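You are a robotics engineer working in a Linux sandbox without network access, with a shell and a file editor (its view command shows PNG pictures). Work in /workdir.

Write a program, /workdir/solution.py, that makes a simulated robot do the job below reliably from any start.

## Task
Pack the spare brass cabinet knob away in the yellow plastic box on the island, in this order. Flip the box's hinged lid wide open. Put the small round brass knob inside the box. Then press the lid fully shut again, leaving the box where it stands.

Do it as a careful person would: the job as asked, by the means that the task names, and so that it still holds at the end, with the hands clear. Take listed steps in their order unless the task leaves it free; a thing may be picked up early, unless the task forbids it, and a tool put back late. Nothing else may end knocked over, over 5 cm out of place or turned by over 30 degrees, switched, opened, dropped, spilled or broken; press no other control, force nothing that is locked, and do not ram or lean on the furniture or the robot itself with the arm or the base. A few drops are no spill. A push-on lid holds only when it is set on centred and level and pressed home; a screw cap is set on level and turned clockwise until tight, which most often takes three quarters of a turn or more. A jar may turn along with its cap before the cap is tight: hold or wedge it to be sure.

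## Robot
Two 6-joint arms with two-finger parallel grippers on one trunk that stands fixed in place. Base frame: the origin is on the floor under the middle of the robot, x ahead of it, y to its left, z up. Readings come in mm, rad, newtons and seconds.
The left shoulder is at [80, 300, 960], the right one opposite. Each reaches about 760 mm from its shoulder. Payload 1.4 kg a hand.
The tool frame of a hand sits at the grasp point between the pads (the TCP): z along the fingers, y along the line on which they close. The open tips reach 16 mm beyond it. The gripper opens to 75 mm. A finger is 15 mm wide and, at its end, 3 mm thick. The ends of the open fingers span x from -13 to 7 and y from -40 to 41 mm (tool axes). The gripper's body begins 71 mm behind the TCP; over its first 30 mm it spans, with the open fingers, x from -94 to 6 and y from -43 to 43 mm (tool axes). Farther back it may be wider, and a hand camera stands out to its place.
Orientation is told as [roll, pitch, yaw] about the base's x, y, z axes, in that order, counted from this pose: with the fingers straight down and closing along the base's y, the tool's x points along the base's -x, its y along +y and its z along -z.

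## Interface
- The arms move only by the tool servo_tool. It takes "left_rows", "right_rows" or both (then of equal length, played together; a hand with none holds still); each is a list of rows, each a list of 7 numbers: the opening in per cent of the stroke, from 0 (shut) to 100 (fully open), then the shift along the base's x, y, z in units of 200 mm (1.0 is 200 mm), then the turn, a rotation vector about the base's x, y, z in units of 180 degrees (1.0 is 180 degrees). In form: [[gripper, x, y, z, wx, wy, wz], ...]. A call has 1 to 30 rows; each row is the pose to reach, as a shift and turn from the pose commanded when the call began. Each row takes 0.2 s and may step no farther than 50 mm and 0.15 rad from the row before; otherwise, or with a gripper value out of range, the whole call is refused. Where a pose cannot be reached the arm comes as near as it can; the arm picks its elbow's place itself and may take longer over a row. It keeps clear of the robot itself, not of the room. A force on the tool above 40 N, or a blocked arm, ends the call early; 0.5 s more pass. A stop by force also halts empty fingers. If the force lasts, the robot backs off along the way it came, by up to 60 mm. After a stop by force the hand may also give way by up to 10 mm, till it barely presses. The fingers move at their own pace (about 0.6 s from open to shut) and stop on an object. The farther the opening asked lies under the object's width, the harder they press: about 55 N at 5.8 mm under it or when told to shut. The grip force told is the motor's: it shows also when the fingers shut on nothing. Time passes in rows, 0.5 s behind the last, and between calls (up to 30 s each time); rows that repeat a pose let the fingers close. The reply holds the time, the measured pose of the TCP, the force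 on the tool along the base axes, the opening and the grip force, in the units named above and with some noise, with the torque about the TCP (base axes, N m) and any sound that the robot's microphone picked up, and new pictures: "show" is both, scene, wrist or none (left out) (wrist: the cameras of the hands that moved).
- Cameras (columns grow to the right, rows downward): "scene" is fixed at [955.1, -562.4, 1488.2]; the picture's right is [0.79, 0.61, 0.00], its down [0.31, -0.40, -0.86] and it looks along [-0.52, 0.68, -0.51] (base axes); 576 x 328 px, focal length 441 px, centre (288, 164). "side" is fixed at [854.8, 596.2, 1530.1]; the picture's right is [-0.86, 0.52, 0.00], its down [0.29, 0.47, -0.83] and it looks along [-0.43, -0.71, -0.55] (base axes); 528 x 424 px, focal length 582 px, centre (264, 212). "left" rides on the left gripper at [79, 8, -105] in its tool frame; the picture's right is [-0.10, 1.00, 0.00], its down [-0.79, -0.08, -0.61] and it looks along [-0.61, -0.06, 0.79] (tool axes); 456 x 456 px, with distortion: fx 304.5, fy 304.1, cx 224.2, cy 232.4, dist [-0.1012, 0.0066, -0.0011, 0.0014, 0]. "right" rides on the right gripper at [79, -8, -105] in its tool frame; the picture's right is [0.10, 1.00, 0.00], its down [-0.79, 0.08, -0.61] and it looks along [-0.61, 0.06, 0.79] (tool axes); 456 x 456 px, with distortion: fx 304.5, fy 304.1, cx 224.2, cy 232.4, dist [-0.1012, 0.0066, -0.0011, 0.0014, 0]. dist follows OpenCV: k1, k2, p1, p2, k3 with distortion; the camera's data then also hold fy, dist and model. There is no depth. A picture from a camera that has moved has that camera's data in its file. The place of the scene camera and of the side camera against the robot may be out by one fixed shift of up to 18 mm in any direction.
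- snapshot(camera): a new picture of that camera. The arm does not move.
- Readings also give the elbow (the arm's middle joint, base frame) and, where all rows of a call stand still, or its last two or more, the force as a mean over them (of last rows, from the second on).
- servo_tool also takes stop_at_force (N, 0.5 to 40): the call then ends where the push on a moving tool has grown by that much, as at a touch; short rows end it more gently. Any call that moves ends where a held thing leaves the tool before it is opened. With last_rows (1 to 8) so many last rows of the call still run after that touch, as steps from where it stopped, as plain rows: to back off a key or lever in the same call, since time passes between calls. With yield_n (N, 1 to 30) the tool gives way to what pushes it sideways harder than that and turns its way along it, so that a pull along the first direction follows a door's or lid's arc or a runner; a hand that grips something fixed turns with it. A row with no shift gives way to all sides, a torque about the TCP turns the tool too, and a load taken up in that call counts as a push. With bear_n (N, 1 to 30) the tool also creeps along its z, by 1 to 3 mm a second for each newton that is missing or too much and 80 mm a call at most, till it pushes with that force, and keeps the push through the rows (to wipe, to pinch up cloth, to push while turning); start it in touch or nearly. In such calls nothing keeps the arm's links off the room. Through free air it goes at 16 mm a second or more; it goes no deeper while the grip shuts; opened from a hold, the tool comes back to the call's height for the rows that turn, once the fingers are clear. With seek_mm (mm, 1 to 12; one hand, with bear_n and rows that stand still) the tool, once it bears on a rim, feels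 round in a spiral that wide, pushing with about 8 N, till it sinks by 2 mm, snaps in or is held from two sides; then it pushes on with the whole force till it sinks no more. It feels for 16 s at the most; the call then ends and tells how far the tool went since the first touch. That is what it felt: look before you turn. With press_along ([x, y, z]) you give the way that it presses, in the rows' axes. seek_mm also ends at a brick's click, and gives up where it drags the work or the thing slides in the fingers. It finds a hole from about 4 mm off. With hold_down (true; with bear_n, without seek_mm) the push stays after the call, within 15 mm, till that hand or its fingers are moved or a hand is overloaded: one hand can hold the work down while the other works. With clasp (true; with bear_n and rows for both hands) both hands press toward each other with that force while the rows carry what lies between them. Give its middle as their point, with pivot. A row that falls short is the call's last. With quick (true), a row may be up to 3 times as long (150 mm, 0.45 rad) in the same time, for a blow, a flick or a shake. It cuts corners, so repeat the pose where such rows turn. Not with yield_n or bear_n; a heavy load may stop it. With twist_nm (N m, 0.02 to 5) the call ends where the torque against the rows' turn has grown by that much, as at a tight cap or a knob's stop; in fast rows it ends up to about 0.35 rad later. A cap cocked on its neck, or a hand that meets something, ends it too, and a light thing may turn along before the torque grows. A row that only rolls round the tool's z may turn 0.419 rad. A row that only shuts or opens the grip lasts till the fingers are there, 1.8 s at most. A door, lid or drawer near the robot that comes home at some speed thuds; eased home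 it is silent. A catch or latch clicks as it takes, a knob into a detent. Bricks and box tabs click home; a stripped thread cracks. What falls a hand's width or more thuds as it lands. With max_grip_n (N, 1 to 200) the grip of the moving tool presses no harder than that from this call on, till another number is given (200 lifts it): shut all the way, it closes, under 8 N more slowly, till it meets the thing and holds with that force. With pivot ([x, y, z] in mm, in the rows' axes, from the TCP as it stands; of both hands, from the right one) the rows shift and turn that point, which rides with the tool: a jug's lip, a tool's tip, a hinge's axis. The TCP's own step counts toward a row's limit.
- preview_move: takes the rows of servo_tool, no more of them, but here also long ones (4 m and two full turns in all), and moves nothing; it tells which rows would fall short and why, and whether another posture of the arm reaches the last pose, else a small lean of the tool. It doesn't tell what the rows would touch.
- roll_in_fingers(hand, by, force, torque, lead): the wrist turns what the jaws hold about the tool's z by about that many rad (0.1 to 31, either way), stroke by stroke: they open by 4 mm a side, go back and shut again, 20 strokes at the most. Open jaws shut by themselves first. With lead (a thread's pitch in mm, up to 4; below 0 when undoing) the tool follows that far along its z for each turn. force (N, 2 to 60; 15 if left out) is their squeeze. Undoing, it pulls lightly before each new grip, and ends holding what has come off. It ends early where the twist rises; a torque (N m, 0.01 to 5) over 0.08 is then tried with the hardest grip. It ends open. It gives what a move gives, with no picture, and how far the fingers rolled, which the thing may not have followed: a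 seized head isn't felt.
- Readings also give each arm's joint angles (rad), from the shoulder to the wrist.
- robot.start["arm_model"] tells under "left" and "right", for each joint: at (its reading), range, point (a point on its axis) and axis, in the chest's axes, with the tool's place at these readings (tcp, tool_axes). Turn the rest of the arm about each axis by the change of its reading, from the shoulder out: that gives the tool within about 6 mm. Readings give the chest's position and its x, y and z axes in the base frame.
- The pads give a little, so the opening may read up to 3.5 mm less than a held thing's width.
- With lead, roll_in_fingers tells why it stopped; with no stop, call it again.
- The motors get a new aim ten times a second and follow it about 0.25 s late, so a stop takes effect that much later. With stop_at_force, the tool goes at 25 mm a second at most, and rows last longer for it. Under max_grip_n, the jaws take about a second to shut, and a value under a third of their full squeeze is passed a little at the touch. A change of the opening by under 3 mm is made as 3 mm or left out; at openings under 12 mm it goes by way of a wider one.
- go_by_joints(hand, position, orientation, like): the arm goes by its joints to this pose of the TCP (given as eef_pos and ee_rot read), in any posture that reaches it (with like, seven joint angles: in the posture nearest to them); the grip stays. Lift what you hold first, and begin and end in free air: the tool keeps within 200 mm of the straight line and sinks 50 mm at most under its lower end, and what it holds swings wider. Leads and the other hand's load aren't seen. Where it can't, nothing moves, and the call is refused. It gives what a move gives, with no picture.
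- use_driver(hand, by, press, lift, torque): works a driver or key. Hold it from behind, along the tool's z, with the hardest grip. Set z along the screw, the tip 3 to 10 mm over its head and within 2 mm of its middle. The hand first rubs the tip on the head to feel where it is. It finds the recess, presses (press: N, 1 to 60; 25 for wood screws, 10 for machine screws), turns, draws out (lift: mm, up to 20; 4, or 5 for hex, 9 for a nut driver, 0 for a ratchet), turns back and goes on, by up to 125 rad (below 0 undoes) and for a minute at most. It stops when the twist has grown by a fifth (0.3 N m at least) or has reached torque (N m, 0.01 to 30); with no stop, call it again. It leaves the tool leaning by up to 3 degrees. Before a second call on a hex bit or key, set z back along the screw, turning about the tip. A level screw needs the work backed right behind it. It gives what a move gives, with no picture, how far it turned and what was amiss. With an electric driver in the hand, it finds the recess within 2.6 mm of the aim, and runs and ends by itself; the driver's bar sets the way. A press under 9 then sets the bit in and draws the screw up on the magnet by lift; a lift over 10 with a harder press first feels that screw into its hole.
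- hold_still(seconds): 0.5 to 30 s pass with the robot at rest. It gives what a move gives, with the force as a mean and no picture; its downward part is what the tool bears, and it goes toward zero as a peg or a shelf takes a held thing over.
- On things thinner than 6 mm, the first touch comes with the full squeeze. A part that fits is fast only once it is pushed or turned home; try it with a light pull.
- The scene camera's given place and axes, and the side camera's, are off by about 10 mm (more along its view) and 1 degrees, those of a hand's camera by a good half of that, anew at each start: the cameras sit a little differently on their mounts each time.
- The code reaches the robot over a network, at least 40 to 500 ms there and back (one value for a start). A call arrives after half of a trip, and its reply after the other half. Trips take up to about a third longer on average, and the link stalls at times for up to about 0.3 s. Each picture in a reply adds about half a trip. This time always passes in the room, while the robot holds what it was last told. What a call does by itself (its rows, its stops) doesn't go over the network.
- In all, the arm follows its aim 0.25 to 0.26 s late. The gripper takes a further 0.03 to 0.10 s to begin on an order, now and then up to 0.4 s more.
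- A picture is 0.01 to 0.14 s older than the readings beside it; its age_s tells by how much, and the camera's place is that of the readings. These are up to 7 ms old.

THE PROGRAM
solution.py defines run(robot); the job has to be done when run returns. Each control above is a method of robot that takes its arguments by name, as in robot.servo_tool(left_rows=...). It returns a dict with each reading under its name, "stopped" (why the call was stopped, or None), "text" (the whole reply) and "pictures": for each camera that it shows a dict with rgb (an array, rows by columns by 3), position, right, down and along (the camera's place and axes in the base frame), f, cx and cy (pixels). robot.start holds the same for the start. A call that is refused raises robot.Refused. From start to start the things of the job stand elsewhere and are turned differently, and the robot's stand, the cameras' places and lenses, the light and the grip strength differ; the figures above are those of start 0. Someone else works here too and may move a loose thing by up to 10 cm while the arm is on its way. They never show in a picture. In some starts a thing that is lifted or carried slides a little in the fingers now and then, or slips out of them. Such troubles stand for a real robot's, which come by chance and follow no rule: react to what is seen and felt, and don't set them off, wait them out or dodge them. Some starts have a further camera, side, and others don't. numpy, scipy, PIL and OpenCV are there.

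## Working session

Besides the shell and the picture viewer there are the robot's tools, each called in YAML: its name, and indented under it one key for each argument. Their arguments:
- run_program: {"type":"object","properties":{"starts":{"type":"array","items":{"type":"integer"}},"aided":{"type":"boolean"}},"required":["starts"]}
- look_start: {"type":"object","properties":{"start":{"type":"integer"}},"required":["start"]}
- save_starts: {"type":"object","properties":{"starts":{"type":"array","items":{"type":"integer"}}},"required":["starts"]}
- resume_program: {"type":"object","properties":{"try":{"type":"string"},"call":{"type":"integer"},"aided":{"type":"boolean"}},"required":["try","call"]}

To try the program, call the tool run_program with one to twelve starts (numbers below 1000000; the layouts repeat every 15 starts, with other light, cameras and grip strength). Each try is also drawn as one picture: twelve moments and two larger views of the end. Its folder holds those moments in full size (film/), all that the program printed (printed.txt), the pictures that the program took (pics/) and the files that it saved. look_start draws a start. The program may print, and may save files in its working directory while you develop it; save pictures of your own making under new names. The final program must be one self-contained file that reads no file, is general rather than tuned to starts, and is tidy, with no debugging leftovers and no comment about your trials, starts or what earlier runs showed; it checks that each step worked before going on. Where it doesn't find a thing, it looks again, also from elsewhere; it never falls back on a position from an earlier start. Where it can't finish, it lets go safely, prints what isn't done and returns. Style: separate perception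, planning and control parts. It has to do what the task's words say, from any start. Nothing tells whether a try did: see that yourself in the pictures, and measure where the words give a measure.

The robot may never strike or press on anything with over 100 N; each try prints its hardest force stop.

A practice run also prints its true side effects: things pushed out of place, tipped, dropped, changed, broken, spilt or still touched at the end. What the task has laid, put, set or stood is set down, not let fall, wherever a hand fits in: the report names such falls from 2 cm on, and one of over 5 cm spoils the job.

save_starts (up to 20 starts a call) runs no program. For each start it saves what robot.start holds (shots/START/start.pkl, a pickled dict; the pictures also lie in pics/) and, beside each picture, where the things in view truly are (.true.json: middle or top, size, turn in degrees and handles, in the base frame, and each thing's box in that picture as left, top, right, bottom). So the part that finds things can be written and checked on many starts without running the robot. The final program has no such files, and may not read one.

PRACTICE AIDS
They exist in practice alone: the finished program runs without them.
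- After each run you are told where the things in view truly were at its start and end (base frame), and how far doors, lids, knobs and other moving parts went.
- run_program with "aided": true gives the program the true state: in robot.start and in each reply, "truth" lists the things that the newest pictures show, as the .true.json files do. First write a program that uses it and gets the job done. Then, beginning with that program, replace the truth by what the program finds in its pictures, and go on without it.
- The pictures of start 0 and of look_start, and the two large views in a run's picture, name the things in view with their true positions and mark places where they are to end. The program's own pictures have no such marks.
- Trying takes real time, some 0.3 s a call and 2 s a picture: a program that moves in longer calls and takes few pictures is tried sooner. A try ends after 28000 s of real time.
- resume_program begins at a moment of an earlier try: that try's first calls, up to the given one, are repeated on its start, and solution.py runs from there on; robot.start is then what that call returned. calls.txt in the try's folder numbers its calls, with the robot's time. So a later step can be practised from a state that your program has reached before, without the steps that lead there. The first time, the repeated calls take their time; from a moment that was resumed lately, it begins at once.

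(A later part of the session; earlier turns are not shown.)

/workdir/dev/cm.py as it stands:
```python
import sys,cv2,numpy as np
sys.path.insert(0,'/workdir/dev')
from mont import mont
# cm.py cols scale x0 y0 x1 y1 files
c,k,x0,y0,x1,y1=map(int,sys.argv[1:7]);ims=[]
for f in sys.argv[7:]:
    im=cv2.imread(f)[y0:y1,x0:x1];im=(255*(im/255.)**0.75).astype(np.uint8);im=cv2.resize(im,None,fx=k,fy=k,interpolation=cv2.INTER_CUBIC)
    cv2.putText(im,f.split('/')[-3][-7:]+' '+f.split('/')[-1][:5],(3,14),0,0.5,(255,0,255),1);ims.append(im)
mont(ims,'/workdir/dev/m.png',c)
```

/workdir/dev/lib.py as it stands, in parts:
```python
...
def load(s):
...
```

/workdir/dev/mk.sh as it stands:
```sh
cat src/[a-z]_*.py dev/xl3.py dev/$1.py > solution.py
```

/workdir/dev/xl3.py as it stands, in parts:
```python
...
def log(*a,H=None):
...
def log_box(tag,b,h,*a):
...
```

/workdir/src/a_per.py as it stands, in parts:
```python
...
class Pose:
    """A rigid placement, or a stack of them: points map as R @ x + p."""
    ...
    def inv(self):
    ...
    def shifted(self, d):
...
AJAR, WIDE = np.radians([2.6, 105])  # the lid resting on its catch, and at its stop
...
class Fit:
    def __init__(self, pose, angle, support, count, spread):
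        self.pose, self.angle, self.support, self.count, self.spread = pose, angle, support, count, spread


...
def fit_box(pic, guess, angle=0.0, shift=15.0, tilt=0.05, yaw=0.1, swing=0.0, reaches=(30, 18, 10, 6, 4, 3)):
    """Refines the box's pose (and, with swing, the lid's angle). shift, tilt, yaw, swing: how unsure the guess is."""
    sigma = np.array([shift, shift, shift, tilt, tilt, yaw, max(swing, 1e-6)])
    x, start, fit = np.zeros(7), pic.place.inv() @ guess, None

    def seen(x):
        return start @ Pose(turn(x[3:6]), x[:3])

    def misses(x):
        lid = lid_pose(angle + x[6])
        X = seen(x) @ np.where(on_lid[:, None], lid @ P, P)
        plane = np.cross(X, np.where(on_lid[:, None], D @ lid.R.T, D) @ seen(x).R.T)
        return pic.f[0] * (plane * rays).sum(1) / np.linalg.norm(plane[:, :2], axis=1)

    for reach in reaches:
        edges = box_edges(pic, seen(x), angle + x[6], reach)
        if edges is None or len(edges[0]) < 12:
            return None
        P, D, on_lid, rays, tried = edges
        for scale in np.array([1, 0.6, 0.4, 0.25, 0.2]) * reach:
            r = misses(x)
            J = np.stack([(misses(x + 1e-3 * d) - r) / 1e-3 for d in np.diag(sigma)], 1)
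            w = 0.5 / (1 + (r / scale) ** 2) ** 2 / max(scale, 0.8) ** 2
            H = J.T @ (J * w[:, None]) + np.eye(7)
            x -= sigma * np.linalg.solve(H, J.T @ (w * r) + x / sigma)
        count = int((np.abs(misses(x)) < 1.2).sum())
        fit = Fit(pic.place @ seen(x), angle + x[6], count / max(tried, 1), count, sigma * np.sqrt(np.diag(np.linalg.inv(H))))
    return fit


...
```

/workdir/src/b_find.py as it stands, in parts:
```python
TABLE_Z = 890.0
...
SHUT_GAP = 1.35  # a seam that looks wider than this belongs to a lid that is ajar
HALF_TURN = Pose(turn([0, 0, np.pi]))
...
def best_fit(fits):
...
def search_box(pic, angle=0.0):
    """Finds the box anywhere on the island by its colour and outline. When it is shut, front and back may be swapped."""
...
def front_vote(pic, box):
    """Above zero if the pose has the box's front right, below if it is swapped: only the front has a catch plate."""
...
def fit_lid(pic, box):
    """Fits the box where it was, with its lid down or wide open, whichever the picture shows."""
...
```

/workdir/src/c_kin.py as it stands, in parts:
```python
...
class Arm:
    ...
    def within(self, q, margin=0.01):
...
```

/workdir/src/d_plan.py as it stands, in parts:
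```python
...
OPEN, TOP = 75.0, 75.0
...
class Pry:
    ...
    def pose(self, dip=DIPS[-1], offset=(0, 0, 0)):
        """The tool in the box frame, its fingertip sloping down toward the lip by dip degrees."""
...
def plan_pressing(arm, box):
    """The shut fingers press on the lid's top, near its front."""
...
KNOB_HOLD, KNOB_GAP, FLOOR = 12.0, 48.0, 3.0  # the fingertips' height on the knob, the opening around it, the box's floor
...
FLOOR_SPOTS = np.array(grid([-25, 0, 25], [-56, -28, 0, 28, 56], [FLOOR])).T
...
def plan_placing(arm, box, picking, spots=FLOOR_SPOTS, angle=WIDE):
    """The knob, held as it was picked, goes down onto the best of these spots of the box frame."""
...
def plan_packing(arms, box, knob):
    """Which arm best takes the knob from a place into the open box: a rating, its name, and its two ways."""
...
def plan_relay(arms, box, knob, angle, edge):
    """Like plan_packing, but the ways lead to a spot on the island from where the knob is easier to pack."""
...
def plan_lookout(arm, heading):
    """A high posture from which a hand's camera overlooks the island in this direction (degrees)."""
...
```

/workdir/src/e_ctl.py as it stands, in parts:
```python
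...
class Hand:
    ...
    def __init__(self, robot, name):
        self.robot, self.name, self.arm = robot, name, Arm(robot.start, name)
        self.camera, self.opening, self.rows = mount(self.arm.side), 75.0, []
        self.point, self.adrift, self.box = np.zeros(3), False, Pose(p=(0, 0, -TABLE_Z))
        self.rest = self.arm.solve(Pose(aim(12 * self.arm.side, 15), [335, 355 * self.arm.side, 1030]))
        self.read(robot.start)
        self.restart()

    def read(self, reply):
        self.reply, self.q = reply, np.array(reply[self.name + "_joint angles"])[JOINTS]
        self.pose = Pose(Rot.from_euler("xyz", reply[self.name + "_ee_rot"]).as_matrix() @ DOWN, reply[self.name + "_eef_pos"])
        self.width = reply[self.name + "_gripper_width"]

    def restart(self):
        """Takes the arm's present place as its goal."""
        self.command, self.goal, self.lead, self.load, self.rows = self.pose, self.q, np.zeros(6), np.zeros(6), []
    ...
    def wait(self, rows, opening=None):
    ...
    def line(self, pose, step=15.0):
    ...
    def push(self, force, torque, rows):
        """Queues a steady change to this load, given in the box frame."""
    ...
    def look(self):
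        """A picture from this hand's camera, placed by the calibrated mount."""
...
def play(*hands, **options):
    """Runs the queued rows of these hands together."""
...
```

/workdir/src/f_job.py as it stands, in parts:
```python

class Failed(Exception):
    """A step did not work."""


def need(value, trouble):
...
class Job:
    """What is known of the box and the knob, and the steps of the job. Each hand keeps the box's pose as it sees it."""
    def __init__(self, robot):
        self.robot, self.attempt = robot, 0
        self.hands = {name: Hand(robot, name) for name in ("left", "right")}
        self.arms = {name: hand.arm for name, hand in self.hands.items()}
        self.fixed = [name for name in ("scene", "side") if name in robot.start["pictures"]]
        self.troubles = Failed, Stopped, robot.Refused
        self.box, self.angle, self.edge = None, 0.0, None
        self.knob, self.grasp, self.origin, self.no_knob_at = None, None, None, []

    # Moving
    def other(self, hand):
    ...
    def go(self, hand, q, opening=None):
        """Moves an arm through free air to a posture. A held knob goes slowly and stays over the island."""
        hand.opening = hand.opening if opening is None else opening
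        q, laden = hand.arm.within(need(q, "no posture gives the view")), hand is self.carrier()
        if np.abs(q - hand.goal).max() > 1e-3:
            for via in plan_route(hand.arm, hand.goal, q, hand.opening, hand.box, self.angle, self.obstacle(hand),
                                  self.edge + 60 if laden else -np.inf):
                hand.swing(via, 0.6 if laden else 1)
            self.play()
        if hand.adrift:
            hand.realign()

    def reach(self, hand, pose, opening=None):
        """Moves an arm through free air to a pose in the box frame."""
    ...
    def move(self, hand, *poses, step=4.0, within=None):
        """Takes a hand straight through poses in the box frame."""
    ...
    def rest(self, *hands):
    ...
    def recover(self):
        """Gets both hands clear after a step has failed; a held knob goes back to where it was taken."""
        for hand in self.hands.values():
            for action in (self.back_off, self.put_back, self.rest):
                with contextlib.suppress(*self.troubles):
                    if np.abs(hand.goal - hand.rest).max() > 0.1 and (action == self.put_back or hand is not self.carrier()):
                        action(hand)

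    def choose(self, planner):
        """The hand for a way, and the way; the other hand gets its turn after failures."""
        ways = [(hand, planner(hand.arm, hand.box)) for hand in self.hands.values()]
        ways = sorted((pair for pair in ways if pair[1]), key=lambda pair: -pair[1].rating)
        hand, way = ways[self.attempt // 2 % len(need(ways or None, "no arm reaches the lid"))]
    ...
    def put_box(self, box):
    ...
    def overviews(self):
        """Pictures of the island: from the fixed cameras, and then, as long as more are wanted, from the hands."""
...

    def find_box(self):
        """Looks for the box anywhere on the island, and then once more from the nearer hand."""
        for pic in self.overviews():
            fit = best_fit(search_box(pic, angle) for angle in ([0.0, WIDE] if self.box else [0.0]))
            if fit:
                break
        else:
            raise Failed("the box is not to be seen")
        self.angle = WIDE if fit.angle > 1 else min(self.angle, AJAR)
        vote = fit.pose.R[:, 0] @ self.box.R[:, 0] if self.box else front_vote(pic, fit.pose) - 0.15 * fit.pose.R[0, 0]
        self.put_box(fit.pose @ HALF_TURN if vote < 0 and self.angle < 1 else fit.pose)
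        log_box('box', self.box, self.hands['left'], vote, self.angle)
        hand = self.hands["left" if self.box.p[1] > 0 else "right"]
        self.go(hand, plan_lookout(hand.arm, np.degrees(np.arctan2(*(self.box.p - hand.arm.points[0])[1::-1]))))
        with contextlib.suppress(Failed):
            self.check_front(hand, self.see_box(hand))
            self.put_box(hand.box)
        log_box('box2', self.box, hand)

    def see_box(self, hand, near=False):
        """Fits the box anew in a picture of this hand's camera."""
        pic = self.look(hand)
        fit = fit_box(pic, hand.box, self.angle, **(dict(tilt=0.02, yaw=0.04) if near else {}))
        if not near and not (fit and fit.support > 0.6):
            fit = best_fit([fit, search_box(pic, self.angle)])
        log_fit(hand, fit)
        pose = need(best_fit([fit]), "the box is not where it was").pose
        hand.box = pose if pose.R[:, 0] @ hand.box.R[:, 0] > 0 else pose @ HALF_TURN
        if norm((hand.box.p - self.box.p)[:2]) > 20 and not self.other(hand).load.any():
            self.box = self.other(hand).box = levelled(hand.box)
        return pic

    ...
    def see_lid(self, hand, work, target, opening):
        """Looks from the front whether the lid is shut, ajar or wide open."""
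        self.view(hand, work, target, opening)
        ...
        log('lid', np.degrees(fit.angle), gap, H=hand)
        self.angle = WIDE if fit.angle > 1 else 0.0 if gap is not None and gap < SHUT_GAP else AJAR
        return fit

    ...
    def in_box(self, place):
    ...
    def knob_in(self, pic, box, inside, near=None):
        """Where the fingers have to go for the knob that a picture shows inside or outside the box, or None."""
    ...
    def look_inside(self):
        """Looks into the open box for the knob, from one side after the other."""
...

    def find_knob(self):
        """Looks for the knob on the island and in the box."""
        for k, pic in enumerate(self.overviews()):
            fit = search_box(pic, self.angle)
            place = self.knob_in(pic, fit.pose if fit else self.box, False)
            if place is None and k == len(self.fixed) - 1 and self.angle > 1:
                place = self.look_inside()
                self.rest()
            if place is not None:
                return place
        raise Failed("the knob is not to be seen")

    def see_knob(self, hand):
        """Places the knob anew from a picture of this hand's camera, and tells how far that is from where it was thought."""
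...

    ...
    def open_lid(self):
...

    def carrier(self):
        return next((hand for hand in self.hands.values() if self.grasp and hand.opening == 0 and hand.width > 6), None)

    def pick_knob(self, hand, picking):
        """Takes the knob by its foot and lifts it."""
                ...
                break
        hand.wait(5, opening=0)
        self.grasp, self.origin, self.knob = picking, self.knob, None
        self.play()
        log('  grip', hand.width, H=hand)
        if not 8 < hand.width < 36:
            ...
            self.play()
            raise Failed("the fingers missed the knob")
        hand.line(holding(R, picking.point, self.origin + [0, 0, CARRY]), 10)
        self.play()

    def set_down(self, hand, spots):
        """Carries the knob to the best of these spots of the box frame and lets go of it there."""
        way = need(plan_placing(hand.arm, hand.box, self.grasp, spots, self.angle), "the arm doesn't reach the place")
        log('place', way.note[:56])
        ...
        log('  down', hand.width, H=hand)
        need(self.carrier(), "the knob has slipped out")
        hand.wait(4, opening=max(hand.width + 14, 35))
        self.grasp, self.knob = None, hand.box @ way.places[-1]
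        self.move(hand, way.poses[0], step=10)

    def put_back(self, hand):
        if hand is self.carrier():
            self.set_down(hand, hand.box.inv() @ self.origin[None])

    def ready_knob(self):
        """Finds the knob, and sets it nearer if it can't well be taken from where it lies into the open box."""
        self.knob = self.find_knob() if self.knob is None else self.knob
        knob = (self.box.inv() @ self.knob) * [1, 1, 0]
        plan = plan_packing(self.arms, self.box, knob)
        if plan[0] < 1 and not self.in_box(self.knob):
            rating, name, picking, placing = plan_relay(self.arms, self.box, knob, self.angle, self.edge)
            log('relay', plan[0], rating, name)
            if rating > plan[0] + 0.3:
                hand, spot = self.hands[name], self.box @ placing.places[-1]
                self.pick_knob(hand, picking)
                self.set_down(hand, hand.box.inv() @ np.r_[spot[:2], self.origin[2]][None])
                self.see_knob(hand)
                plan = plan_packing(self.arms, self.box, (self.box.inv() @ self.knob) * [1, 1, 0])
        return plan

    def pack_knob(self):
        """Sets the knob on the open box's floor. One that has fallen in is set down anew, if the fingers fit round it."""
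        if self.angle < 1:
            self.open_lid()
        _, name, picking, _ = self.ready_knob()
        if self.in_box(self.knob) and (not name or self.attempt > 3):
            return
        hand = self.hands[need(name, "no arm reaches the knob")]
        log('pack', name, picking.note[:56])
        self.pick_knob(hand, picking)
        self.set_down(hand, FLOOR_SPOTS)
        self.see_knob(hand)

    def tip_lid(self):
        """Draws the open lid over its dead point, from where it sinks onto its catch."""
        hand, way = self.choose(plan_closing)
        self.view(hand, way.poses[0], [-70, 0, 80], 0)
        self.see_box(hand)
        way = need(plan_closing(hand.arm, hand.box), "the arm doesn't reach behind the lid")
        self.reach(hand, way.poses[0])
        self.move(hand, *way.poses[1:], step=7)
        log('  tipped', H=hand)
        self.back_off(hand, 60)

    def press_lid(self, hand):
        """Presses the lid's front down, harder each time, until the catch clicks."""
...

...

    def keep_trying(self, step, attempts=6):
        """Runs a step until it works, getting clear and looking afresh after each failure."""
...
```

```bash
cd /workdir; cp -r src dev/src_048; python3 - <<'E'
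import re
def sub(f,a,b,n=1):
    s=open(f).read();assert s.count(a)>=1,(f,a);open(f,'w').write(s.replace(a,b) if n==0 else s.replace(a,b,n))
sub('src/a_per.py','''    def __init__(self, pose, angle, support, count, spread):
        self.pose, self.angle, self.support, self.count, self.spread = pose, angle, support, count, spread
''','''    """The box as a picture shows it. count points of its edges match the picture, which is the share support of them."""

    def __init__(self, pic, pose, angle, count, support):
        self.pic, self.pose, self.angle, self.count, self.support = pic, pose, angle, count, support
''')
sub('src/a_per.py','fit = Fit(pic.place @ seen(x), angle + x[6], count / max(tried, 1), count, sigma * np.sqrt(np.diag(np.linalg.inv(H))))','fit = Fit(pic, pic.place @ seen(x), angle + x[6], count, count / max(tried, 1))')
open('src/b_find.py','a').write('''

def locate_box(pic, last):
    """Finds the box, with its lid down or wide open: about where it was last seen, or else anywhere."""
    if last is None:
        return search_box(pic)
    fit = fit_lid(pic, last)
    return fit if fit and fit.support > 0.78 else best_fit([fit, search_box(pic), search_box(pic, WIDE)])
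''')
sub('src/e_ctl.py','''        self.point, self.adrift, self.box = np.zeros(3), False, Pose(p=(0, 0, -TABLE_Z))
''','''        self.point, self.adrift, self.box = np.zeros(3), False, Pose(p=(0, 0, -TABLE_Z))
        self.grasp, self.clicked = None, False
''')
sub('src/e_ctl.py','''        self.width = reply[self.name + "_gripper_width"]
''','''        self.width = reply[self.name + "_gripper_width"]
        self.grasp = self.grasp if self.width > 6 else None
        self.clicked |= "heard: click" in reply["text"]
''')
J='src/f_job.py'
sub(J,'''        self.knob, self.grasp, self.origin, self.no_knob_at = None, None, None, []
''','''        self.knob, self.origin, self.no_knob_at, self.packed = None, None, [], False
''')
sub(J,'''        q, laden = hand.arm.within(need(q, "no posture gives the view")), hand is self.carrier()
''','''        q = hand.arm.within(need(q, "no posture gives the view"))
''')
sub(J,'self.edge + 60 if laden else -np.inf','self.edge + 60 if hand.grasp else -np.inf')
sub(J,'0.6 if laden else 1','0.6 if hand.grasp else 1')
sub(J,'''        for hand in self.hands.values():
            for action in (self.back_off, self.put_back, self.rest):
                with contextlib.suppress(*self.troubles):
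                    if np.abs(hand.goal - hand.rest).max() > 0.1 and (action == self.put_back or hand is not self.carrier()):
                        action(hand)
''','''        for hand in self.hands.values():
            for action in (self.put_back, self.put_down) if hand.grasp else ():
                with contextlib.suppress(*self.troubles):
                    action(hand)
        for action in (self.back_off, self.rest):
            for hand in self.hands.values():
                with contextlib.suppress(*self.troubles):
                    if np.abs(hand.goal - hand.rest).max() > 0.1:
                        action(hand)
''')
s=open(J).read()
a=s.index('    def find_box(self):');b=s.index('    def see_box(self')
s=s[:a]+'''    def glance(self, place):
        """Has the nearer hand look toward a place from high up."""
        hand = self.hands["left" if place[1] > 0 else "right"]
        self.rest(self.other(hand))
        self.go(hand, plan_lookout(hand.arm, np.degrees(np.arctan2(*(place - hand.arm.points[0])[1::-1]))))
        return self.look(hand)

    def take_fit(self, fit):
        """Takes over a fit of the box. Where it doesn't show which side is the front, that stays as it was thought."""
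        self.angle = WIDE if fit.angle > 1 else min(self.angle, AJAR)
        thought = 0.2 * self.box.R[:, 0] if self.box else np.array([-0.15, 0, 0])
        swapped = self.angle < 1 and front_vote(fit.pic, fit.pose) + thought @ fit.pose.R[:, 0] < 0
        self.put_box(fit.pose @ HALF_TURN if swapped else fit.pose)
        log_box('box', self.box, self.hands['left'], fit.support, fit.count, front_vote(fit.pic, self.box), self.angle)

    def find_box(self):
        """Looks for the box anywhere on the island, and then once more from the nearer hand."""
        fits = []
        for pic in self.overviews():
            fits.append(locate_box(pic, self.box))
            if fits[-1] and fits[-1].support > 0.68:
                break
        self.take_fit(need(best_fit(fits), "the box is not to be seen"))
        closer = locate_box(self.glance(self.box.p), self.box)
        if closer and closer.support > 0.6:
            self.take_fit(closer)

'''+s[b:]
s=s.replace("if not near and not (fit and fit.support > 0.6):","if not near and not (fit and fit.support > 0.72):")
a=s.index('    def find_knob(self):');b=s.index('    def see_knob(self')
s=s[:a]+'''    def find_knob(self):
        """Looks for the knob on the island and in the box."""
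        for k, pic in enumerate(self.overviews()):
            fit = locate_box(pic, self.box)
            place = self.knob_in(pic, fit.pose if fit else self.box, False)
            if place is None and k == len(self.fixed) - 1 and self.angle > 1:
                place = self.look_inside()
                self.rest()
            if place is not None:
                return place
        self.no_knob_at = []

'''+s[b:]
a=s.index('    def carrier(self):');b=s.index('    def pick_knob(self')
s=s[:a]+s[b:]
s=s.replace('''        self.grasp, self.origin, self.knob = picking, self.knob, None
        self.play()
''','''        self.origin, self.knob, self.packed = self.knob, None, False
        self.play()
''')
s=s.replace('''            raise Failed("the fingers missed the knob")
''','''            raise Failed("the fingers missed the knob")
        hand.grasp = picking
''')
s=s.replace('plan_placing(hand.arm, hand.box, self.grasp, spots','plan_placing(hand.arm, hand.box, need(hand.grasp, "the knob has slipped out"), spots')
s=s.replace('''        need(self.carrier(), "the knob has slipped out")
''','''        need(hand.grasp, "the knob has slipped out")
''')
s=s.replace('''        self.grasp, self.knob = None, hand.box @ way.places[-1]
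''','''        hand.grasp, self.knob, self.packed = None, hand.box @ way.places[-1], spots is FLOOR_SPOTS
''')
a=s.index('    def put_back(self, hand):');b=s.index('    def tip_lid(self')
s=s[:a]+'''    def put_back(self, hand):
        self.set_down(hand, hand.box.inv() @ self.origin[None])

    def put_down(self, hand):
        """Lowers a knob that is still held onto whatever is under it, and lets go."""
        if hand.grasp:
            above = (hand.pose @ hand.grasp.point)[2] - self.origin[2]
            with contextlib.suppress(Stopped):
                play(hand.line(hand.pose.shifted([0, 0, -above]), 5), stop_at_force=12)
            hand.wait(4, opening=KNOB_GAP).grasp = None
            self.play()

    def plan_knob(self):
        return plan_packing(self.arms, self.box, (self.box.inv() @ self.knob) * [1, 1, 0])

    def ready_knob(self):
        """Finds the knob, and sets it nearer if it can't well be taken from where it lies into the open box."""
        self.knob = need(self.find_knob() if self.knob is None else self.knob, "the knob is not to be seen")
        if self.in_box(self.knob):
            return
        if self.angle < 1:
            closer = self.knob_in(self.glance(self.knob), self.box, False, self.knob)
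            log('  closer', self.knob, closer)
            self.knob = self.knob if closer is None else closer
        direct = self.plan_knob()[0]
        if direct < 1:
            rating, name, picking, placing = plan_relay(self.arms, self.box, (self.box.inv() @ self.knob) * [1, 1, 0], self.angle, self.edge)
            log('relay', direct, rating, name)
            if rating > direct + 0.3:
                hand, spot = self.hands[name], self.box @ placing.places[-1]
                self.pick_knob(hand, picking)
                self.set_down(hand, hand.box.inv() @ np.r_[spot[:2], self.origin[2]][None])
                self.see_knob(hand)

    def pack_knob(self):
        """Sets the knob on the open box's floor. One that has fallen in is set down anew, if the fingers fit round it."""
        if self.angle < 1:
            self.ready_knob()
            self.open_lid()
        if self.packed:
            self.knob = self.find_knob()
            if self.knob is None or self.in_box(self.knob):
                return
        self.ready_knob()
        _, name, picking, _ = self.plan_knob()
        if self.in_box(self.knob) and (not name or self.attempt > 5):
            return
        if not name:
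            knob, self.knob = (self.box.inv() @ self.knob) * [1, 1, 0], None
            if plan_relay(self.arms, self.box, knob, AJAR, self.edge)[1]:
                self.tip_lid()
            raise Failed("no arm reaches the knob while the lid is open")
        hand = self.hands[name]
        log('pack', name, picking.note[:56])
        self.pick_knob(hand, picking)
        self.set_down(hand, FLOOR_SPOTS)
        if self.knob_in(self.see_box(hand), hand.box, True, self.knob) is None:
            need(self.look_inside(), "the knob is not to be seen in the box")

'''+s[b:]
s=s.replace('''        self.move(hand, *way.poses[1:], step=7)
        log('  tipped', H=hand)
''','''        self.heard_click()
        self.move(hand, *way.poses[1:], step=7)
        log('  tipped', H=hand)
''')
a=s.index('    def press_lid(self, hand):');b=s.index('    def keep_trying(self')
s=s[:a]+'''    def heard_click(self):
        """Whether there has been a click since this was last asked."""
        heard = any(hand.clicked for hand in self.hands.values())
        for hand in self.hands.values():
            hand.clicked = False
        return heard

    def press_lid(self):
        """Presses the lid's front down, harder each time, until the catch has clicked; tells whether it has."""
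        hand, way = self.choose(plan_pressing)
        self.see_lid(hand, way.poses[0], [20, 0, 50], 0)
        need(self.angle < 1 or None, "the lid has stayed open")
        way = need(plan_pressing(hand.arm, hand.box), "the arm doesn't reach the lid's front")
        self.reach(hand, way.poses[0])
        self.move(hand, way.poses[1].shifted([0, 0, 3]))
        hand.point = way.point
        for force in (12, 17, 22, 27, 32, 36):
            hand.push([0, 0, -force], (0, 0, 0), 8).wait(3).push((0, 0, 0), (0, 0, 0), 6)
            self.play()
            log('  press', force, np.array(hand.reply[hand.name + '_wrist_force']), H=hand)
            clicked = self.heard_click()
            if clicked:
                break
        self.move(hand, way.poses[0], step=8)

    def is_shut(self):
        hand, way = self.choose(plan_opening)
        self.see_lid(hand, way.poses[0], [45, 0, 45], OPEN)
        return self.angle == 0

    def shut_lid(self):
        if self.angle == WIDE:
            self.tip_lid()
        elif self.pressed and self.is_shut():
            return
        self.press_lid()
        need(self.is_shut() or None, "the lid is not latched")

'''+s[b:]
open(J,'w').write(s)
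E
grep -n "def find_box" src/f_job.py
```

```text
134:    def find_box(self):
```

```bash
cd /workdir; python3 - <<'E'
J='src/f_job.py'
s=open(J).read()
def sub(a,b):
    global s
    assert a in s,a
    s=s.replace(a,b,1)
sub('''self.knob, self.origin, self.no_knob_at, self.packed = None, None, [], False
''','''self.knob, self.origin, self.no_knob_at = None, None, []
        self.packed, self.pressed = False, False
''')
sub('''        self.angle = WIDE if fit.angle > 1 else 0.0 if gap is not None and gap < SHUT_GAP else AJAR
''','''        self.angle = WIDE if fit.angle > 1 else min(self.angle, AJAR) if gap is None else 0.0 if gap < SHUT_GAP else AJAR
''')
sub('''            knob, self.knob = (self.box.inv() @ self.knob) * [1, 1, 0], None
            if plan_relay(self.arms, self.box, knob, AJAR, self.edge)[1]:
                self.tip_lid()
''','''            if plan_relay(self.arms, self.box, self.knob_place(), AJAR, self.edge)[1]:
                self.tip_lid()
            else:
                self.no_knob_at, self.knob = self.no_knob_at + [self.knob], None
''')
sub('''    def plan_knob(self):
        return plan_packing(self.arms, self.box, (self.box.inv() @ self.knob) * [1, 1, 0])
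''','''    def knob_place(self):
        return (self.box.inv() @ self.knob) * [1, 1, 0]
''')
sub('self.plan_knob()[0]','plan_packing(self.arms, self.box, self.knob_place())[0]')
sub('self.plan_knob()','plan_packing(self.arms, self.box, self.knob_place())')
sub('(self.box.inv() @ self.knob) * [1, 1, 0], self.angle, self.edge)','self.knob_place(), self.angle, self.edge)')
sub('''until the catch has clicked; tells whether it has."""''','''until the catch has clicked."""''')
sub('''        hand.point = way.point
        for force in (12,''','''        hand.point, self.angle, self.pressed = way.point, AJAR, True
        for force in (12,''')
sub('''            clicked = self.heard_click()
            if clicked:
                break
''','''            if self.heard_click():
                self.angle = 0.0
                break
''')
sub('''        elif self.pressed and self.is_shut():
            return
        self.press_lid()
        need(self.is_shut() or None, "the lid is not latched")
''','''        if not (self.pressed and self.is_shut()):
            self.press_lid()
            need(self.is_shut() or None, "the lid is not latched")
        self.rest()
''')
a=s.index('    def keep_trying(self')
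s=s[:a]+'''    def keep_trying(self, step):
        """Runs a step until it works, getting clear and looking afresh after each failure."""
        for self.attempt in range(ATTEMPTS):
            try:
                if self.attempt and self.box:
                    self.find_box()
                step()
                return True
            except self.troubles as trouble:
                print(f"{step.__name__}: {trouble}")
                log('  failed', H=self.hands['left'])
                self.recover()
        return False


def run(robot):
    job = Job(robot)
    steps = [(job.get_ready, "raising the hands"), (job.find_box, "finding the box"), (job.ready_knob, "finding the knob"),
             (job.open_lid, "opening the lid"), (job.pack_knob, "putting the knob in"), (job.shut_lid, "shutting the lid")]
    for k, (step, _) in enumerate(steps):
        if not job.keep_trying(step):
            print("Not done:", ", ".join(words for _, words in steps[k:]))
            return
        log('==', step.__name__, job.hands['left'].reply['t'])
    print("Done: the knob is in the box and the lid is latched.")
'''
sub('''class Failed(Exception):''','''ATTEMPTS = 8


class Failed(Exception):''')
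open(J,'w').write(s)
E
cat >> dev/xl3.py <<'E'
_print=print
def print(*a):
    """dev: the long log goes to a file, the short one to the reply"""
    t=' '.join(map(str,a));open('log.txt','a').write(t+'\n')
    if QUIET and (t.startswith(('  ','box','plan_','pinned','edges','place','pack ','lid','== get','== find','== ready','unlatch ')) and not t.startswith('  failed')): return
    _print(t[:150])
QUIET=1
E
sh dev/mk.sh full; python3 -c "import solution"; python3 - <<'E'
import pickle;d=pickle.load(open('/workdir/shots/0/start.pkl','rb'));print([k for k in d]);print(repr(d.get('text'))[:200])
E
```

```text
['stopped', 'text', 't', 'left_eef_pos', 'left_ee_rot', 'left_wrist_force', 'left_wrist_torque', 'left_gripper_width', 'left_finger_force', 'left_joint angles', 'left_elbow', 'right_eef_pos', 'right_ee_rot', 'right_wrist_force', 'right_wrist_torque', 'right_gripper_width', 'right_finger_force', 'right_joint angles', 'right_elbow', 'chest position', 'chest axes', 'pictures', 'arm_model']
't: 0.0\nleft_eef_pos: [397.8, 299.5, 885.5]\nleft_ee_rot: [0.007, -0.003, -0.01]\nleft_wrist_force: [-0.1, 0.2, -0.8]\nleft_wrist_torque: [0.01, 0.01, 0.02]\nleft_gripper_width: 75.2\nleft_finger_for
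```

run_program:
  starts: [17,20,22,24,25,26]
  aided: true

```text
start 17: the program ran to its end; ended at 231 s after 93 calls; force stops 0; side effects: none; picture: runs/049_start17/film.png
truly, at the start (base frame, mm): lunch box lid middle [510.0, 93.0, 957.0], turned to -0.0 degrees (shut 0.0, open 105.0); brass cabinet knob middle [580.0, -242.0, 903.0], turned 169.0 degrees; lunch box middle [510.0, 90.0, 911.0], turned -178.0 degrees; shelf edge with loose banding middle [710.0, 250.0, 899.0], turned 90.0 degrees
truly, at the end (base frame, mm): lunch box lid middle [511.0, 91.0, 957.0], turned to -0.0 degrees (shut 0.0, open 105.0); brass cabinet knob middle [478.0, 82.0, 907.0], turned 180.0 degrees; lunch box middle [511.0, 89.0, 912.0], turned -178.0 degrees; shelf edge with loose banding middle [710.0, 250.0, 899.0], turned 90.0 degrees; undrilled drawer front middle [740.0, -420.0, 899.0], turned 88.0 degrees
truly, parts that move: lunch box lid turns from 0 (shut) to 105 (open) degrees: -0 at the start, -0 to 105 on the way, -0 at the end
pried 17 3.84  |box 0,0,0 0d lid 2.5
== open_lid 101.8
== pack_knob 165.5
== shut_lid 231.1
Done: the knob is in the box and the lid is latched.

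start 20: the program ran to its end; ended at 471 s after 204 calls; force stops 1, the hardest at 40 N; side effects: lunch box was pushed out of place; picture: runs/049_start20/film.png
truly, at the start (base frame, mm): lunch box lid middle [535.0, 6.0, 957.0], turned to -0.0 degrees (shut 0.0, open 105.0); brass cabinet knob middle [534.0, -195.0, 903.0], turned -131.0 degrees; lunch box middle [536.0, 8.0, 911.0], turned -32.0 degrees
truly, at the end (base frame, mm): lunch box lid middle [575.0, -25.0, 957.0], turned to -0.0 degrees (shut 0.0, open 105.0); brass cabinet knob middle [566.0, -28.0, 907.0], turned -138.0 degrees; lunch box middle [577.0, -23.0, 912.0], turned -54.0 degrees; shelf edge with loose banding middle [760.0, 350.0, 899.0], turned 90.0 degrees
truly, parts that move: lunch box lid turns from 0 (shut) to 105 (open) degrees: -0 at the start, -0 to 105 on the way, -0 at the end
open_lid: stopped in row 5 (left hand): the held thing left the tool; the commanded pose is now the measured one
  failed  |box -6,-4,0 3d lid 2.6
pried 17 3.54  |box 25,25,0 -4d lid 2.6
open_lid: the box is not where it was
  failed  |box -3,12,0 -19d lid 29.0
open_lid: the lid is not wide open
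  failed  |box -4,12,0 -19d lid 2.6
open_lid: the box is not where it was
  failed  |box 36,-31,0 -22d lid 2.6
== open_lid 273.0
pack_knob: the knob is not where it was
  failed  |box 42,-29,0 -22d knob 621,-179,903 t0 lid 105.0
relay -inf -inf None
pack_knob: no arm reaches the knob while the lid is open
  failed  |box 42,-29,0 -22d lid 105.0
pack_knob: stopped in row 10 (left hand): the force on the tool passed its limit at 40 N (the readings are from after the stop); the commanded pose is
  failed  |box 42,-29,0 -22d knob 565,-28,907 t0 lid 105.0
== pack_knob 414.2
== shut_lid 470.8
Done: the knob is in the box and the lid is latched.

start 22: the program ran to its end; ended at 243 s after 112 calls; force stops 1, the hardest at 40 N; side effects: none; picture: runs/049_start22/film.png
truly, at the start (base frame, mm): lunch box lid middle [620.0, 90.0, 957.0], turned to -0.0 degrees (shut 0.0, open 105.0); brass cabinet knob middle [512.0, -326.0, 903.0], turned -98.0 degrees; lunch box middle [622.0, 88.0, 911.0], turned -129.0 degrees; shelf edge with loose banding middle [810.0, 250.0, 899.0], turned 90.0 degrees
truly, at the end (base frame, mm): lunch box lid middle [620.0, 89.0, 957.0], turned to -0.0 degrees (shut 0.0, open 105.0); brass cabinet knob middle [609.0, 100.0, 907.0], turned -35.0 degrees; lunch box middle [622.0, 87.0, 912.0], turned -128.0 degrees
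truly, parts that move: lunch box lid turns from 0 (shut) to 105 (open) degrees: -0 at the start, -0 to 105 on the way, -0 at the end
relay 0.64 1.7 right
pried 17 3.3  |box 0,-1,1 0d lid 2.5
== open_lid 133.8
== pack_knob 175.5
shut_lid: stopped in row 9 (left hand): the force on the tool passed its limit at 40 N (the readings are from after the stop); the commanded pose is n
  failed  |box 1,-1,1 1d lid -0.0 heard: click
== shut_lid 243.1
Done: the knob is in the box and the lid is latched.

start 24: the program ran to its end; ended at 581 s after 266 calls; force stops 1, the hardest at 40 N; side effects: knob on the floor; lunch box was pushed out of place; lunch box is still touched; lunch box lid is still touched; picture: runs/049_start24/film.png
truly, at the start (base frame, mm): lunch box lid middle [529.0, 27.0, 957.0], turned to -0.0 degrees (shut 0.0, open 105.0); brass cabinet knob middle [437.0, -201.0, 903.0], turned 1.0 degrees; lunch box middle [531.0, 29.0, 911.0], turned -53.0 degrees
truly, at the end (base frame, mm): lunch box lid middle [446.0, 453.0, 1042.0], turned to 69.7 degrees (shut 0.0, open 105.0); lunch box middle [372.0, 423.0, 953.0], turned -101.0 degrees; shelf edge with loose banding middle [760.0, 350.0, 899.0], turned 90.0 degrees
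truly, parts that move: lunch box lid turns from 0 (shut) to 105 (open) degrees: -0 at the start, -0 to 105 on the way, 69.7 at the end
pried 17 2.74  |box 0,2,0 -1d lid 2.5
open_lid: the box is not where it was
  failed  |box 46,37,0 -8d lid -0.0
open_lid: the lid is still latched
  failed  |box 46,37,0 -8d lid -0.0
pried 17 3.07  |box 46,37,0 -8d lid 2.4
== open_lid 236.6
pack_knob: the box is not where it was
  failed  |box 48,38,0 -8d knob 579,62,907 t0 lid 105.0 left hand out of reach, approached as far as the arm can: row 1 (row 1: the arm can't take
== pack_knob 318.6
shut_lid: the box is not where it was
  failed  |box -194,340,-14 55d t86 knob 219,364,13 t0 lid 76.0 heard: thud, thud
shut_lid: stopped in row 11 (left hand): the force on the tool passed its limit at 40 N (the readings are from after the stop); the commanded pose is 
  failed  |box -230,109,18 -112d t75 lid 98.4
shut_lid: the box is not to be seen
  failed  |box -156,386,43 -51d t29 lid 76.6
shut_lid: the box is not to be seen
  failed  |box -161,390,41 -50d t28 lid 77.0
shut_lid: the box is not to be seen
  failed  |box -158,391,41 -50d t28 lid 76.4
shut_lid: the box is not to be seen
  failed  |box -155,393,41 -50d t27 lid 75.0
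shut_lid: the box is not to be seen
  failed  |box -160,395,41 -49d t26 lid 72.1
shut_lid: the box is not to be seen
  failed  |box -157,395,41 -49d t26 lid 69.7
Not done: shutting the lid

start 25: the program ran to its end; ended at 239 s after 90 calls; force stops 0; side effects: none; picture: runs/049_start25/film.png
truly, at the start (base frame, mm): lunch box lid middle [518.0, 81.0, 957.0], turned to -0.0 degrees (shut 0.0, open 105.0); brass cabinet knob middle [486.0, -77.0, 903.0], turned -112.0 degrees; lunch box middle [520.0, 82.0, 911.0], turned -65.0 degrees; shelf edge with loose banding middle [710.0, 350.0, 899.0], turned 90.0 degrees; undrilled drawer front middle [740.0, -320.0, 899.0], turned 88.0 degrees
truly, at the end (base frame, mm): lunch box lid middle [514.0, 77.0, 957.0], turned to -0.0 degrees (shut 0.0, open 105.0); brass cabinet knob middle [514.0, 81.0, 907.0], turned -124.0 degrees; lunch box middle [517.0, 79.0, 912.0], turned -63.0 degrees; shelf edge with loose banding middle [710.0, 350.0, 899.0], turned 90.0 degrees; undrilled drawer front middle [740.0, -320.0, 899.0], turned 88.0 degrees
truly, parts that move: lunch box lid turns from 0 (shut) to 105 (open) degrees: -0 at the start, -0 to 105 on the way, -0 at the end
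pried 17 2.69  |box -3,-4,0 2d lid 2.5
== open_lid 121.5
== pack_knob 168.3
== shut_lid 238.8
Done: the knob is in the box and the lid is latched.

start 26: the program ran to its end; ended at 1218 s after 476 calls; force stops 0; side effects: none; picture: runs/049_start26/film.png
truly, at the start (base frame, mm): lunch box lid middle [517.0, -65.0, 957.0], turned to -0.0 degrees (shut 0.0, open 105.0); brass cabinet knob middle [567.0, -279.0, 903.0], turned -124.0 degrees; lunch box middle [516.0, -68.0, 911.0], turned 165.0 degrees; shelf edge with loose banding middle [710.0, 350.0, 899.0], turned 90.0 degrees; undrilled drawer front middle [740.0, -320.0, 899.0], turned 88.0 degrees
truly, at the end (base frame, mm): lunch box lid middle [515.0, -62.0, 957.0], turned to -0.0 degrees (shut 0.0, open 105.0); brass cabinet knob middle [519.0, -66.0, 907.0], turned -121.0 degrees; lunch box middle [515.0, -65.0, 912.0], turned 166.0 degrees; shelf edge with loose banding middle [710.0, 350.0, 899.0], turned 90.0 degrees; undrilled drawer front middle [740.0, -320.0, 899.0], turned 88.0 degrees
truly, parts that move: lunch box lid turns from 0 (shut) to 105 (open) degrees: -0 at the start, -0 to 105 on the way, -0 at the end
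pried 17 0.61  |box 1,0,0 -1d lid -0.0
pried 21 0.47  |box 0,-1,0 -1d lid -0.0
pried 25 0.32  |box 0,0,0 -1d lid -0.0
open_lid: the catch holds
  failed  |box 0,0,0 -1d lid -0.0
pried 17 0.38  |box 1,0,0 -1d lid -0.0
pried 21 0.41  |box 1,3,0 -1d lid -0.0
pried 25 0.36  |box -1,3,0 2d lid -0.0
open_lid: the catch holds
  failed  |box -1,4,0 1d lid -0.0
pried 17 4.65  |box -1,4,0 1d lid 2.5
open_lid: stopped in row 6 (right hand): the held thing left the tool; the commanded pose is now the measured one
  failed  |box -1,5,0 1d lid 2.6
== open_lid 1092.4
== pack_knob 1150.4
== shut_lid 1218.0
Done: the knob is in the box and the lid is latched.
```

```bash
cd /workdir; ls runs/049_start24 runs/049_start24/pics | tr '\n' ' ' | cut -c1-1500; echo; head -n 75 runs/049_start24/log.txt | cut -c1-150
```

```text
runs/049_start24: calls.txt film film.png log.txt pics printed.txt solution.py  runs/049_start24/pics: 000_left.json 000_left.png 000_right.json 000_right.png 000_scene.json 000_scene.png 000_side.json 000_side.png 002_left.json 002_left.png 003_right.json 003_right.png 004_scene.json 004_scene.png 006_left.json 006_left.png 009_scene.json 009_scene.png 011_right.json 011_right.png 015_left.json 015_left.png 025_right.json 025_right.png 028_right.json 028_right.png 036_right.json 036_right.png 042_right.json 042_right.png 049_right.json 049_right.png 053_right.json 053_right.png 061_right.json 061_right.png 065_scene.json 065_scene.png 067_left.json 067_left.png 070_left.json 070_left.png 074_scene.json 074_scene.png 076_left.json 076_left.png 079_left.json 079_left.png 089_right.json 089_right.png 095_right.json 095_right.png 102_right.json 102_right.png 109_right.json 109_right.png 114_right.json 114_right.png 121_left.json 121_left.png 123_left.json 123_left.png 129_left.json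 129_left.png 132_left.json 132_left.png 134_left.json 134_left.png 136_left.json 136_left.png 141_left.json 141_left.png 147_left.json 147_left.png 152_left.json 152_left.png 155_left.json 155_left.png 160_left.json 160_left.png 167_left.json 167_left.png 170_scene.json 170_scene.png 172_left.json 172_left.png 174_scene.json 174_scene.png 175_side.json 175_side.png 177_left.json 177_left.png 181_left.json 181_left.png 184_scene.json 184_scene.png 185_side.json 185_side.png 187_right.json 187_right.png

edges [np.float64(380.0), np.float64(356.0)]
== get_ready 2.2
box [ 3.4 14. ] -0.95 0.99 72 0.11 0.0
box [ 9.6 -8.1] 1.43 0.93 113 0.0 0.0
== find_box 8.1
  peaks [(0.37, array([ 452., -188.,  893.]))]
  closer [ 452. -188.  893.] [ 425.1 -214.7  888.6]
== ready_knob 14.9
unlatch right -1 49.0 9.0 room 0.39 spare 49 lead 90 gap 59 w 44.0 skew 0 
pinned [ 3.2 -1.  -6.5]  |box 0,0,0 0d knob 437,-201,903 t0 lid -0.0
  miss [-0.6  0.4 -1.4]  |box 0,0,0 0d lid -0.0
pried 17 2.74  |box 0,2,0 -1d lid 2.5
plan_opening right r 2.03 room 0.45 spare 31 clear 40 low 35 tilt 75 z [-
  fit r 0.60 99 [ 4.4 13.7  6.8] [ 1.1 -0.  -0.5] 0.0
lid 0.0 3.65  |box -1,1,0 -1d lid 2.5
  fit r 0.50 89 [-3.   0.2 -3.8] [ 0.5  0.4 -0.7] 2.6
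  lifted  |box 4,5,0 -1d lid 10.5
  swung  |box 81,64,0 -2d lid 46.3
open_lid: the box is not where it was
  failed  |box 46,37,0 -8d lid -0.0
box [ 5.1 12.8] -0.96 0.99 74 0.13 0.05
box [11.2 -4.5] 0.62 0.94 62 0.0 0.05
plan_opening left r 1.73 room 0.57 spare 43 clear 39 low 35 tilt 75 z [-
lid 0.0 0.09  |box 46,37,0 -8d lid -0.0
open_lid: the lid is still latched
  failed  |box 46,37,0 -8d lid -0.0
box [ 8.1 10.6] -0.46 0.97 73 0.12 0.0
box [12.5 -5.4] 0.85 0.93 108 -0.25 0.0
unlatch right -1 49.0 9.0 room 0.38 spare 40 lead 105 gap 56 w 44.0 skew 0
pinned [ 2.3  0.5 -7.7]  |box 46,37,0 -8d lid -0.0
  miss [1.5 2.4 2.3]  |box 46,36,0 -8d lid -0.0
  miss [ 0.3 -1.2 -2.1]  |box 46,36,0 -8d lid -0.0
pried 17 3.07  |box 46,37,0 -8d lid 2.4
plan_opening left r 1.89 room 0.41 spare 38 clear 39 low 35 tilt 75 z [-
lid 0.0 3.08  |box 46,37,0 -8d lid 2.6
  lifted  |box 47,38,0 -8d lid 8.6
  swung  |box 48,38,0 -8d lid 105.0
lid 108.74 None  |box 48,38,0 -8d lid 105.0
== open_lid 236.6
pack left r 2.63 room 0.49 spare 35 clear 158 low 12 tilt 53 z [-0
  at knob 8.75 [-4.4  4.3 25.8]  |box 48,38,0 -8d lid 105.0
  at knob 6.57 [ 3.1 -4.  -4.1]  |box 48,38,0 -8d lid 105.0
  at knob 3.13 [-2.9  2.7 -5.7]  |box 48,38,0 -8d lid 105.0
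  at knob 3.28 [2.3 1.  1.8]  |box 48,38,0 -8d lid 105.0
  grip 16.0  |box 48,38,0 -8d lid 105.0
place r 2.00 room 0.78 spare 67 clear 19 low 19 tilt 50 z [-0.
  down 15.5  |box 48,38,0 -8d knob 579,63,910 t11 lid 105.0
  NO FIT left
pack_knob: the box is not where it was
  failed  |box 48,38,0 -8d knob 579,62,907 t0 lid 105.0 left hand out of reach, approached as far as the arm can: row 1 (row 1: the arm can't take
box [ 9.3 13.4] -1.82 0.85 69 0.0 1.83
box [7.4 0.9] 1.2 0.74 140 0.0 1.83
  peaks [(0.05, array([472., 538., 893.]))]
  peaks [(0.18, array([ 330., -352.,  893.])), (0.15, array([ 334., -104.,  893.]))]
  fit l 0.58 67 [ -5.5 -60.9  -4.2] [ -1.8   0.1 -21.5] 105.0
  peaks [(0.13, array([330., 290., 893.])), (0.06, array([452., 252., 893.]))]
== pack_knob 318.6
plan_closing left r 1.11 room 0.50 spare 91 clear 11 low 104 tilt 62 z [
  NO FIT left
shut_lid: the box is not where it was
  failed  |box -194,340,-14 55d t86 knob 219,364,13 t0 lid 76.0 heard: thud, thud
shut_lid: stopped in row 11 (left hand): the force on the tool passed its limit at 40 N (the readings are from after the stop); the commanded pose is 
  failed  |box -230,109,18 -112d t75 lid 98.4
shut_lid: the box is not to be seen
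  failed  |box -156,386,43 -51d t29 lid 76.6
shut_lid: the box is not to be seen
  failed  |box -161,390,41 -50d t28 lid 77.0
shut_lid: the box is not to be seen
  failed  |box -158,391,41 -50d t28 lid 76.4
shut_lid: the box is not to be seen
  failed  |box -155,393,41 -50d t27 lid 75.0
shut_lid: the box is not to be seen
  failed  |box -160,395,41 -49d t26 lid 72.1
shut_lid: the box is not to be seen
  failed  |box -157,395,41 -49d t26 lid 69.7
```

View /workdir/runs/049_start24/film.png

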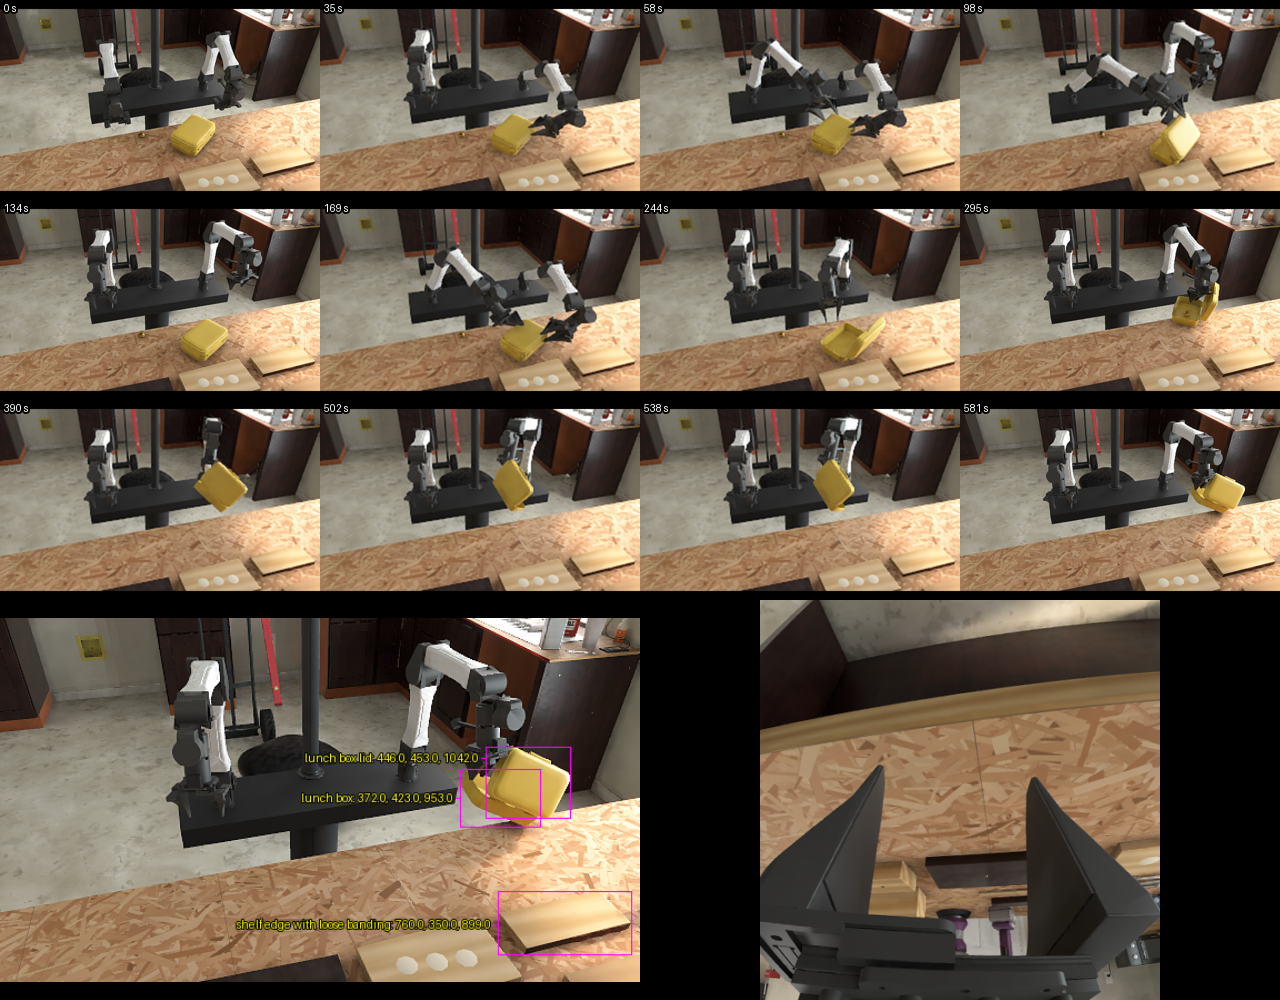

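```bash
cd /workdir; P=runs/049_start24/pics; python3 dev/cm.py 4 0.9 0 0 456 456 $P/049_right.png $P/053_right.png $P/061_right.png $P/167_left.png $P/172_left.png $P/175_side.png $P/177_left.png $P/181_left.png; sed -n '46,64p;160,186p' runs/049_start24/calls.txt | tr '\n' ';'
```

```text
46 104.0 s snapshot;47 106.4 s servo_tool;48 113.0 s servo_tool;49 113.1 s snapshot;50 117.4 s servo_tool;51 117.5 s snapshot;52 124.5 s servo_tool;53 124.6 s snapshot;54 127.6 s servo_tool;55 134.2 s servo_tool;56 134.4 s snapshot;57 137.6 s servo_tool;58 137.8 s snapshot;59 142.3 s servo_tool;60 142.4 s snapshot;61 146.2 s servo_tool;62 147.8 s servo_tool;63 149.0 s servo_tool;64 150.3 s servo_tool;160 346.6 s servo_tool;161 348.1 s servo_tool;162 348.3 s snapshot;163 353.2 s servo_tool;164 353.3 s snapshot;165 355.8 s servo_tool;166 356.0 s snapshot;167 359.1 s servo_tool;168 361.4 s servo_tool;169 364.1 s servo_tool;170 365.0 s go_by_joints;171 365.1 s snapshot;172 367.1 s snapshot;173 371.6 s servo_tool;174 371.7 s snapshot;175 374.4 s servo_tool;176 374.5 s snapshot;177 377.6 s servo_tool;178 377.8 s snapshot;179 382.6 s servo_tool;180 384.2 s servo_tool;181 384.3 s snapshot;182 390.4 s servo_tool;183 390.6 s snapshot;184 396.1 s servo_tool;185 396.3 s snapshot;186 402.9 s servo_tool;Traceback (most recent call last):
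  File "/workdir/dev/cm.py", line 5, in <module>
    c,k,x0,y0,x1,y1=map(int,sys.argv[1:7]);ims=[]
    ^^^^^^^^^^^^^^^
ValueError: invalid literal for int() with base 10: '0.9'
```

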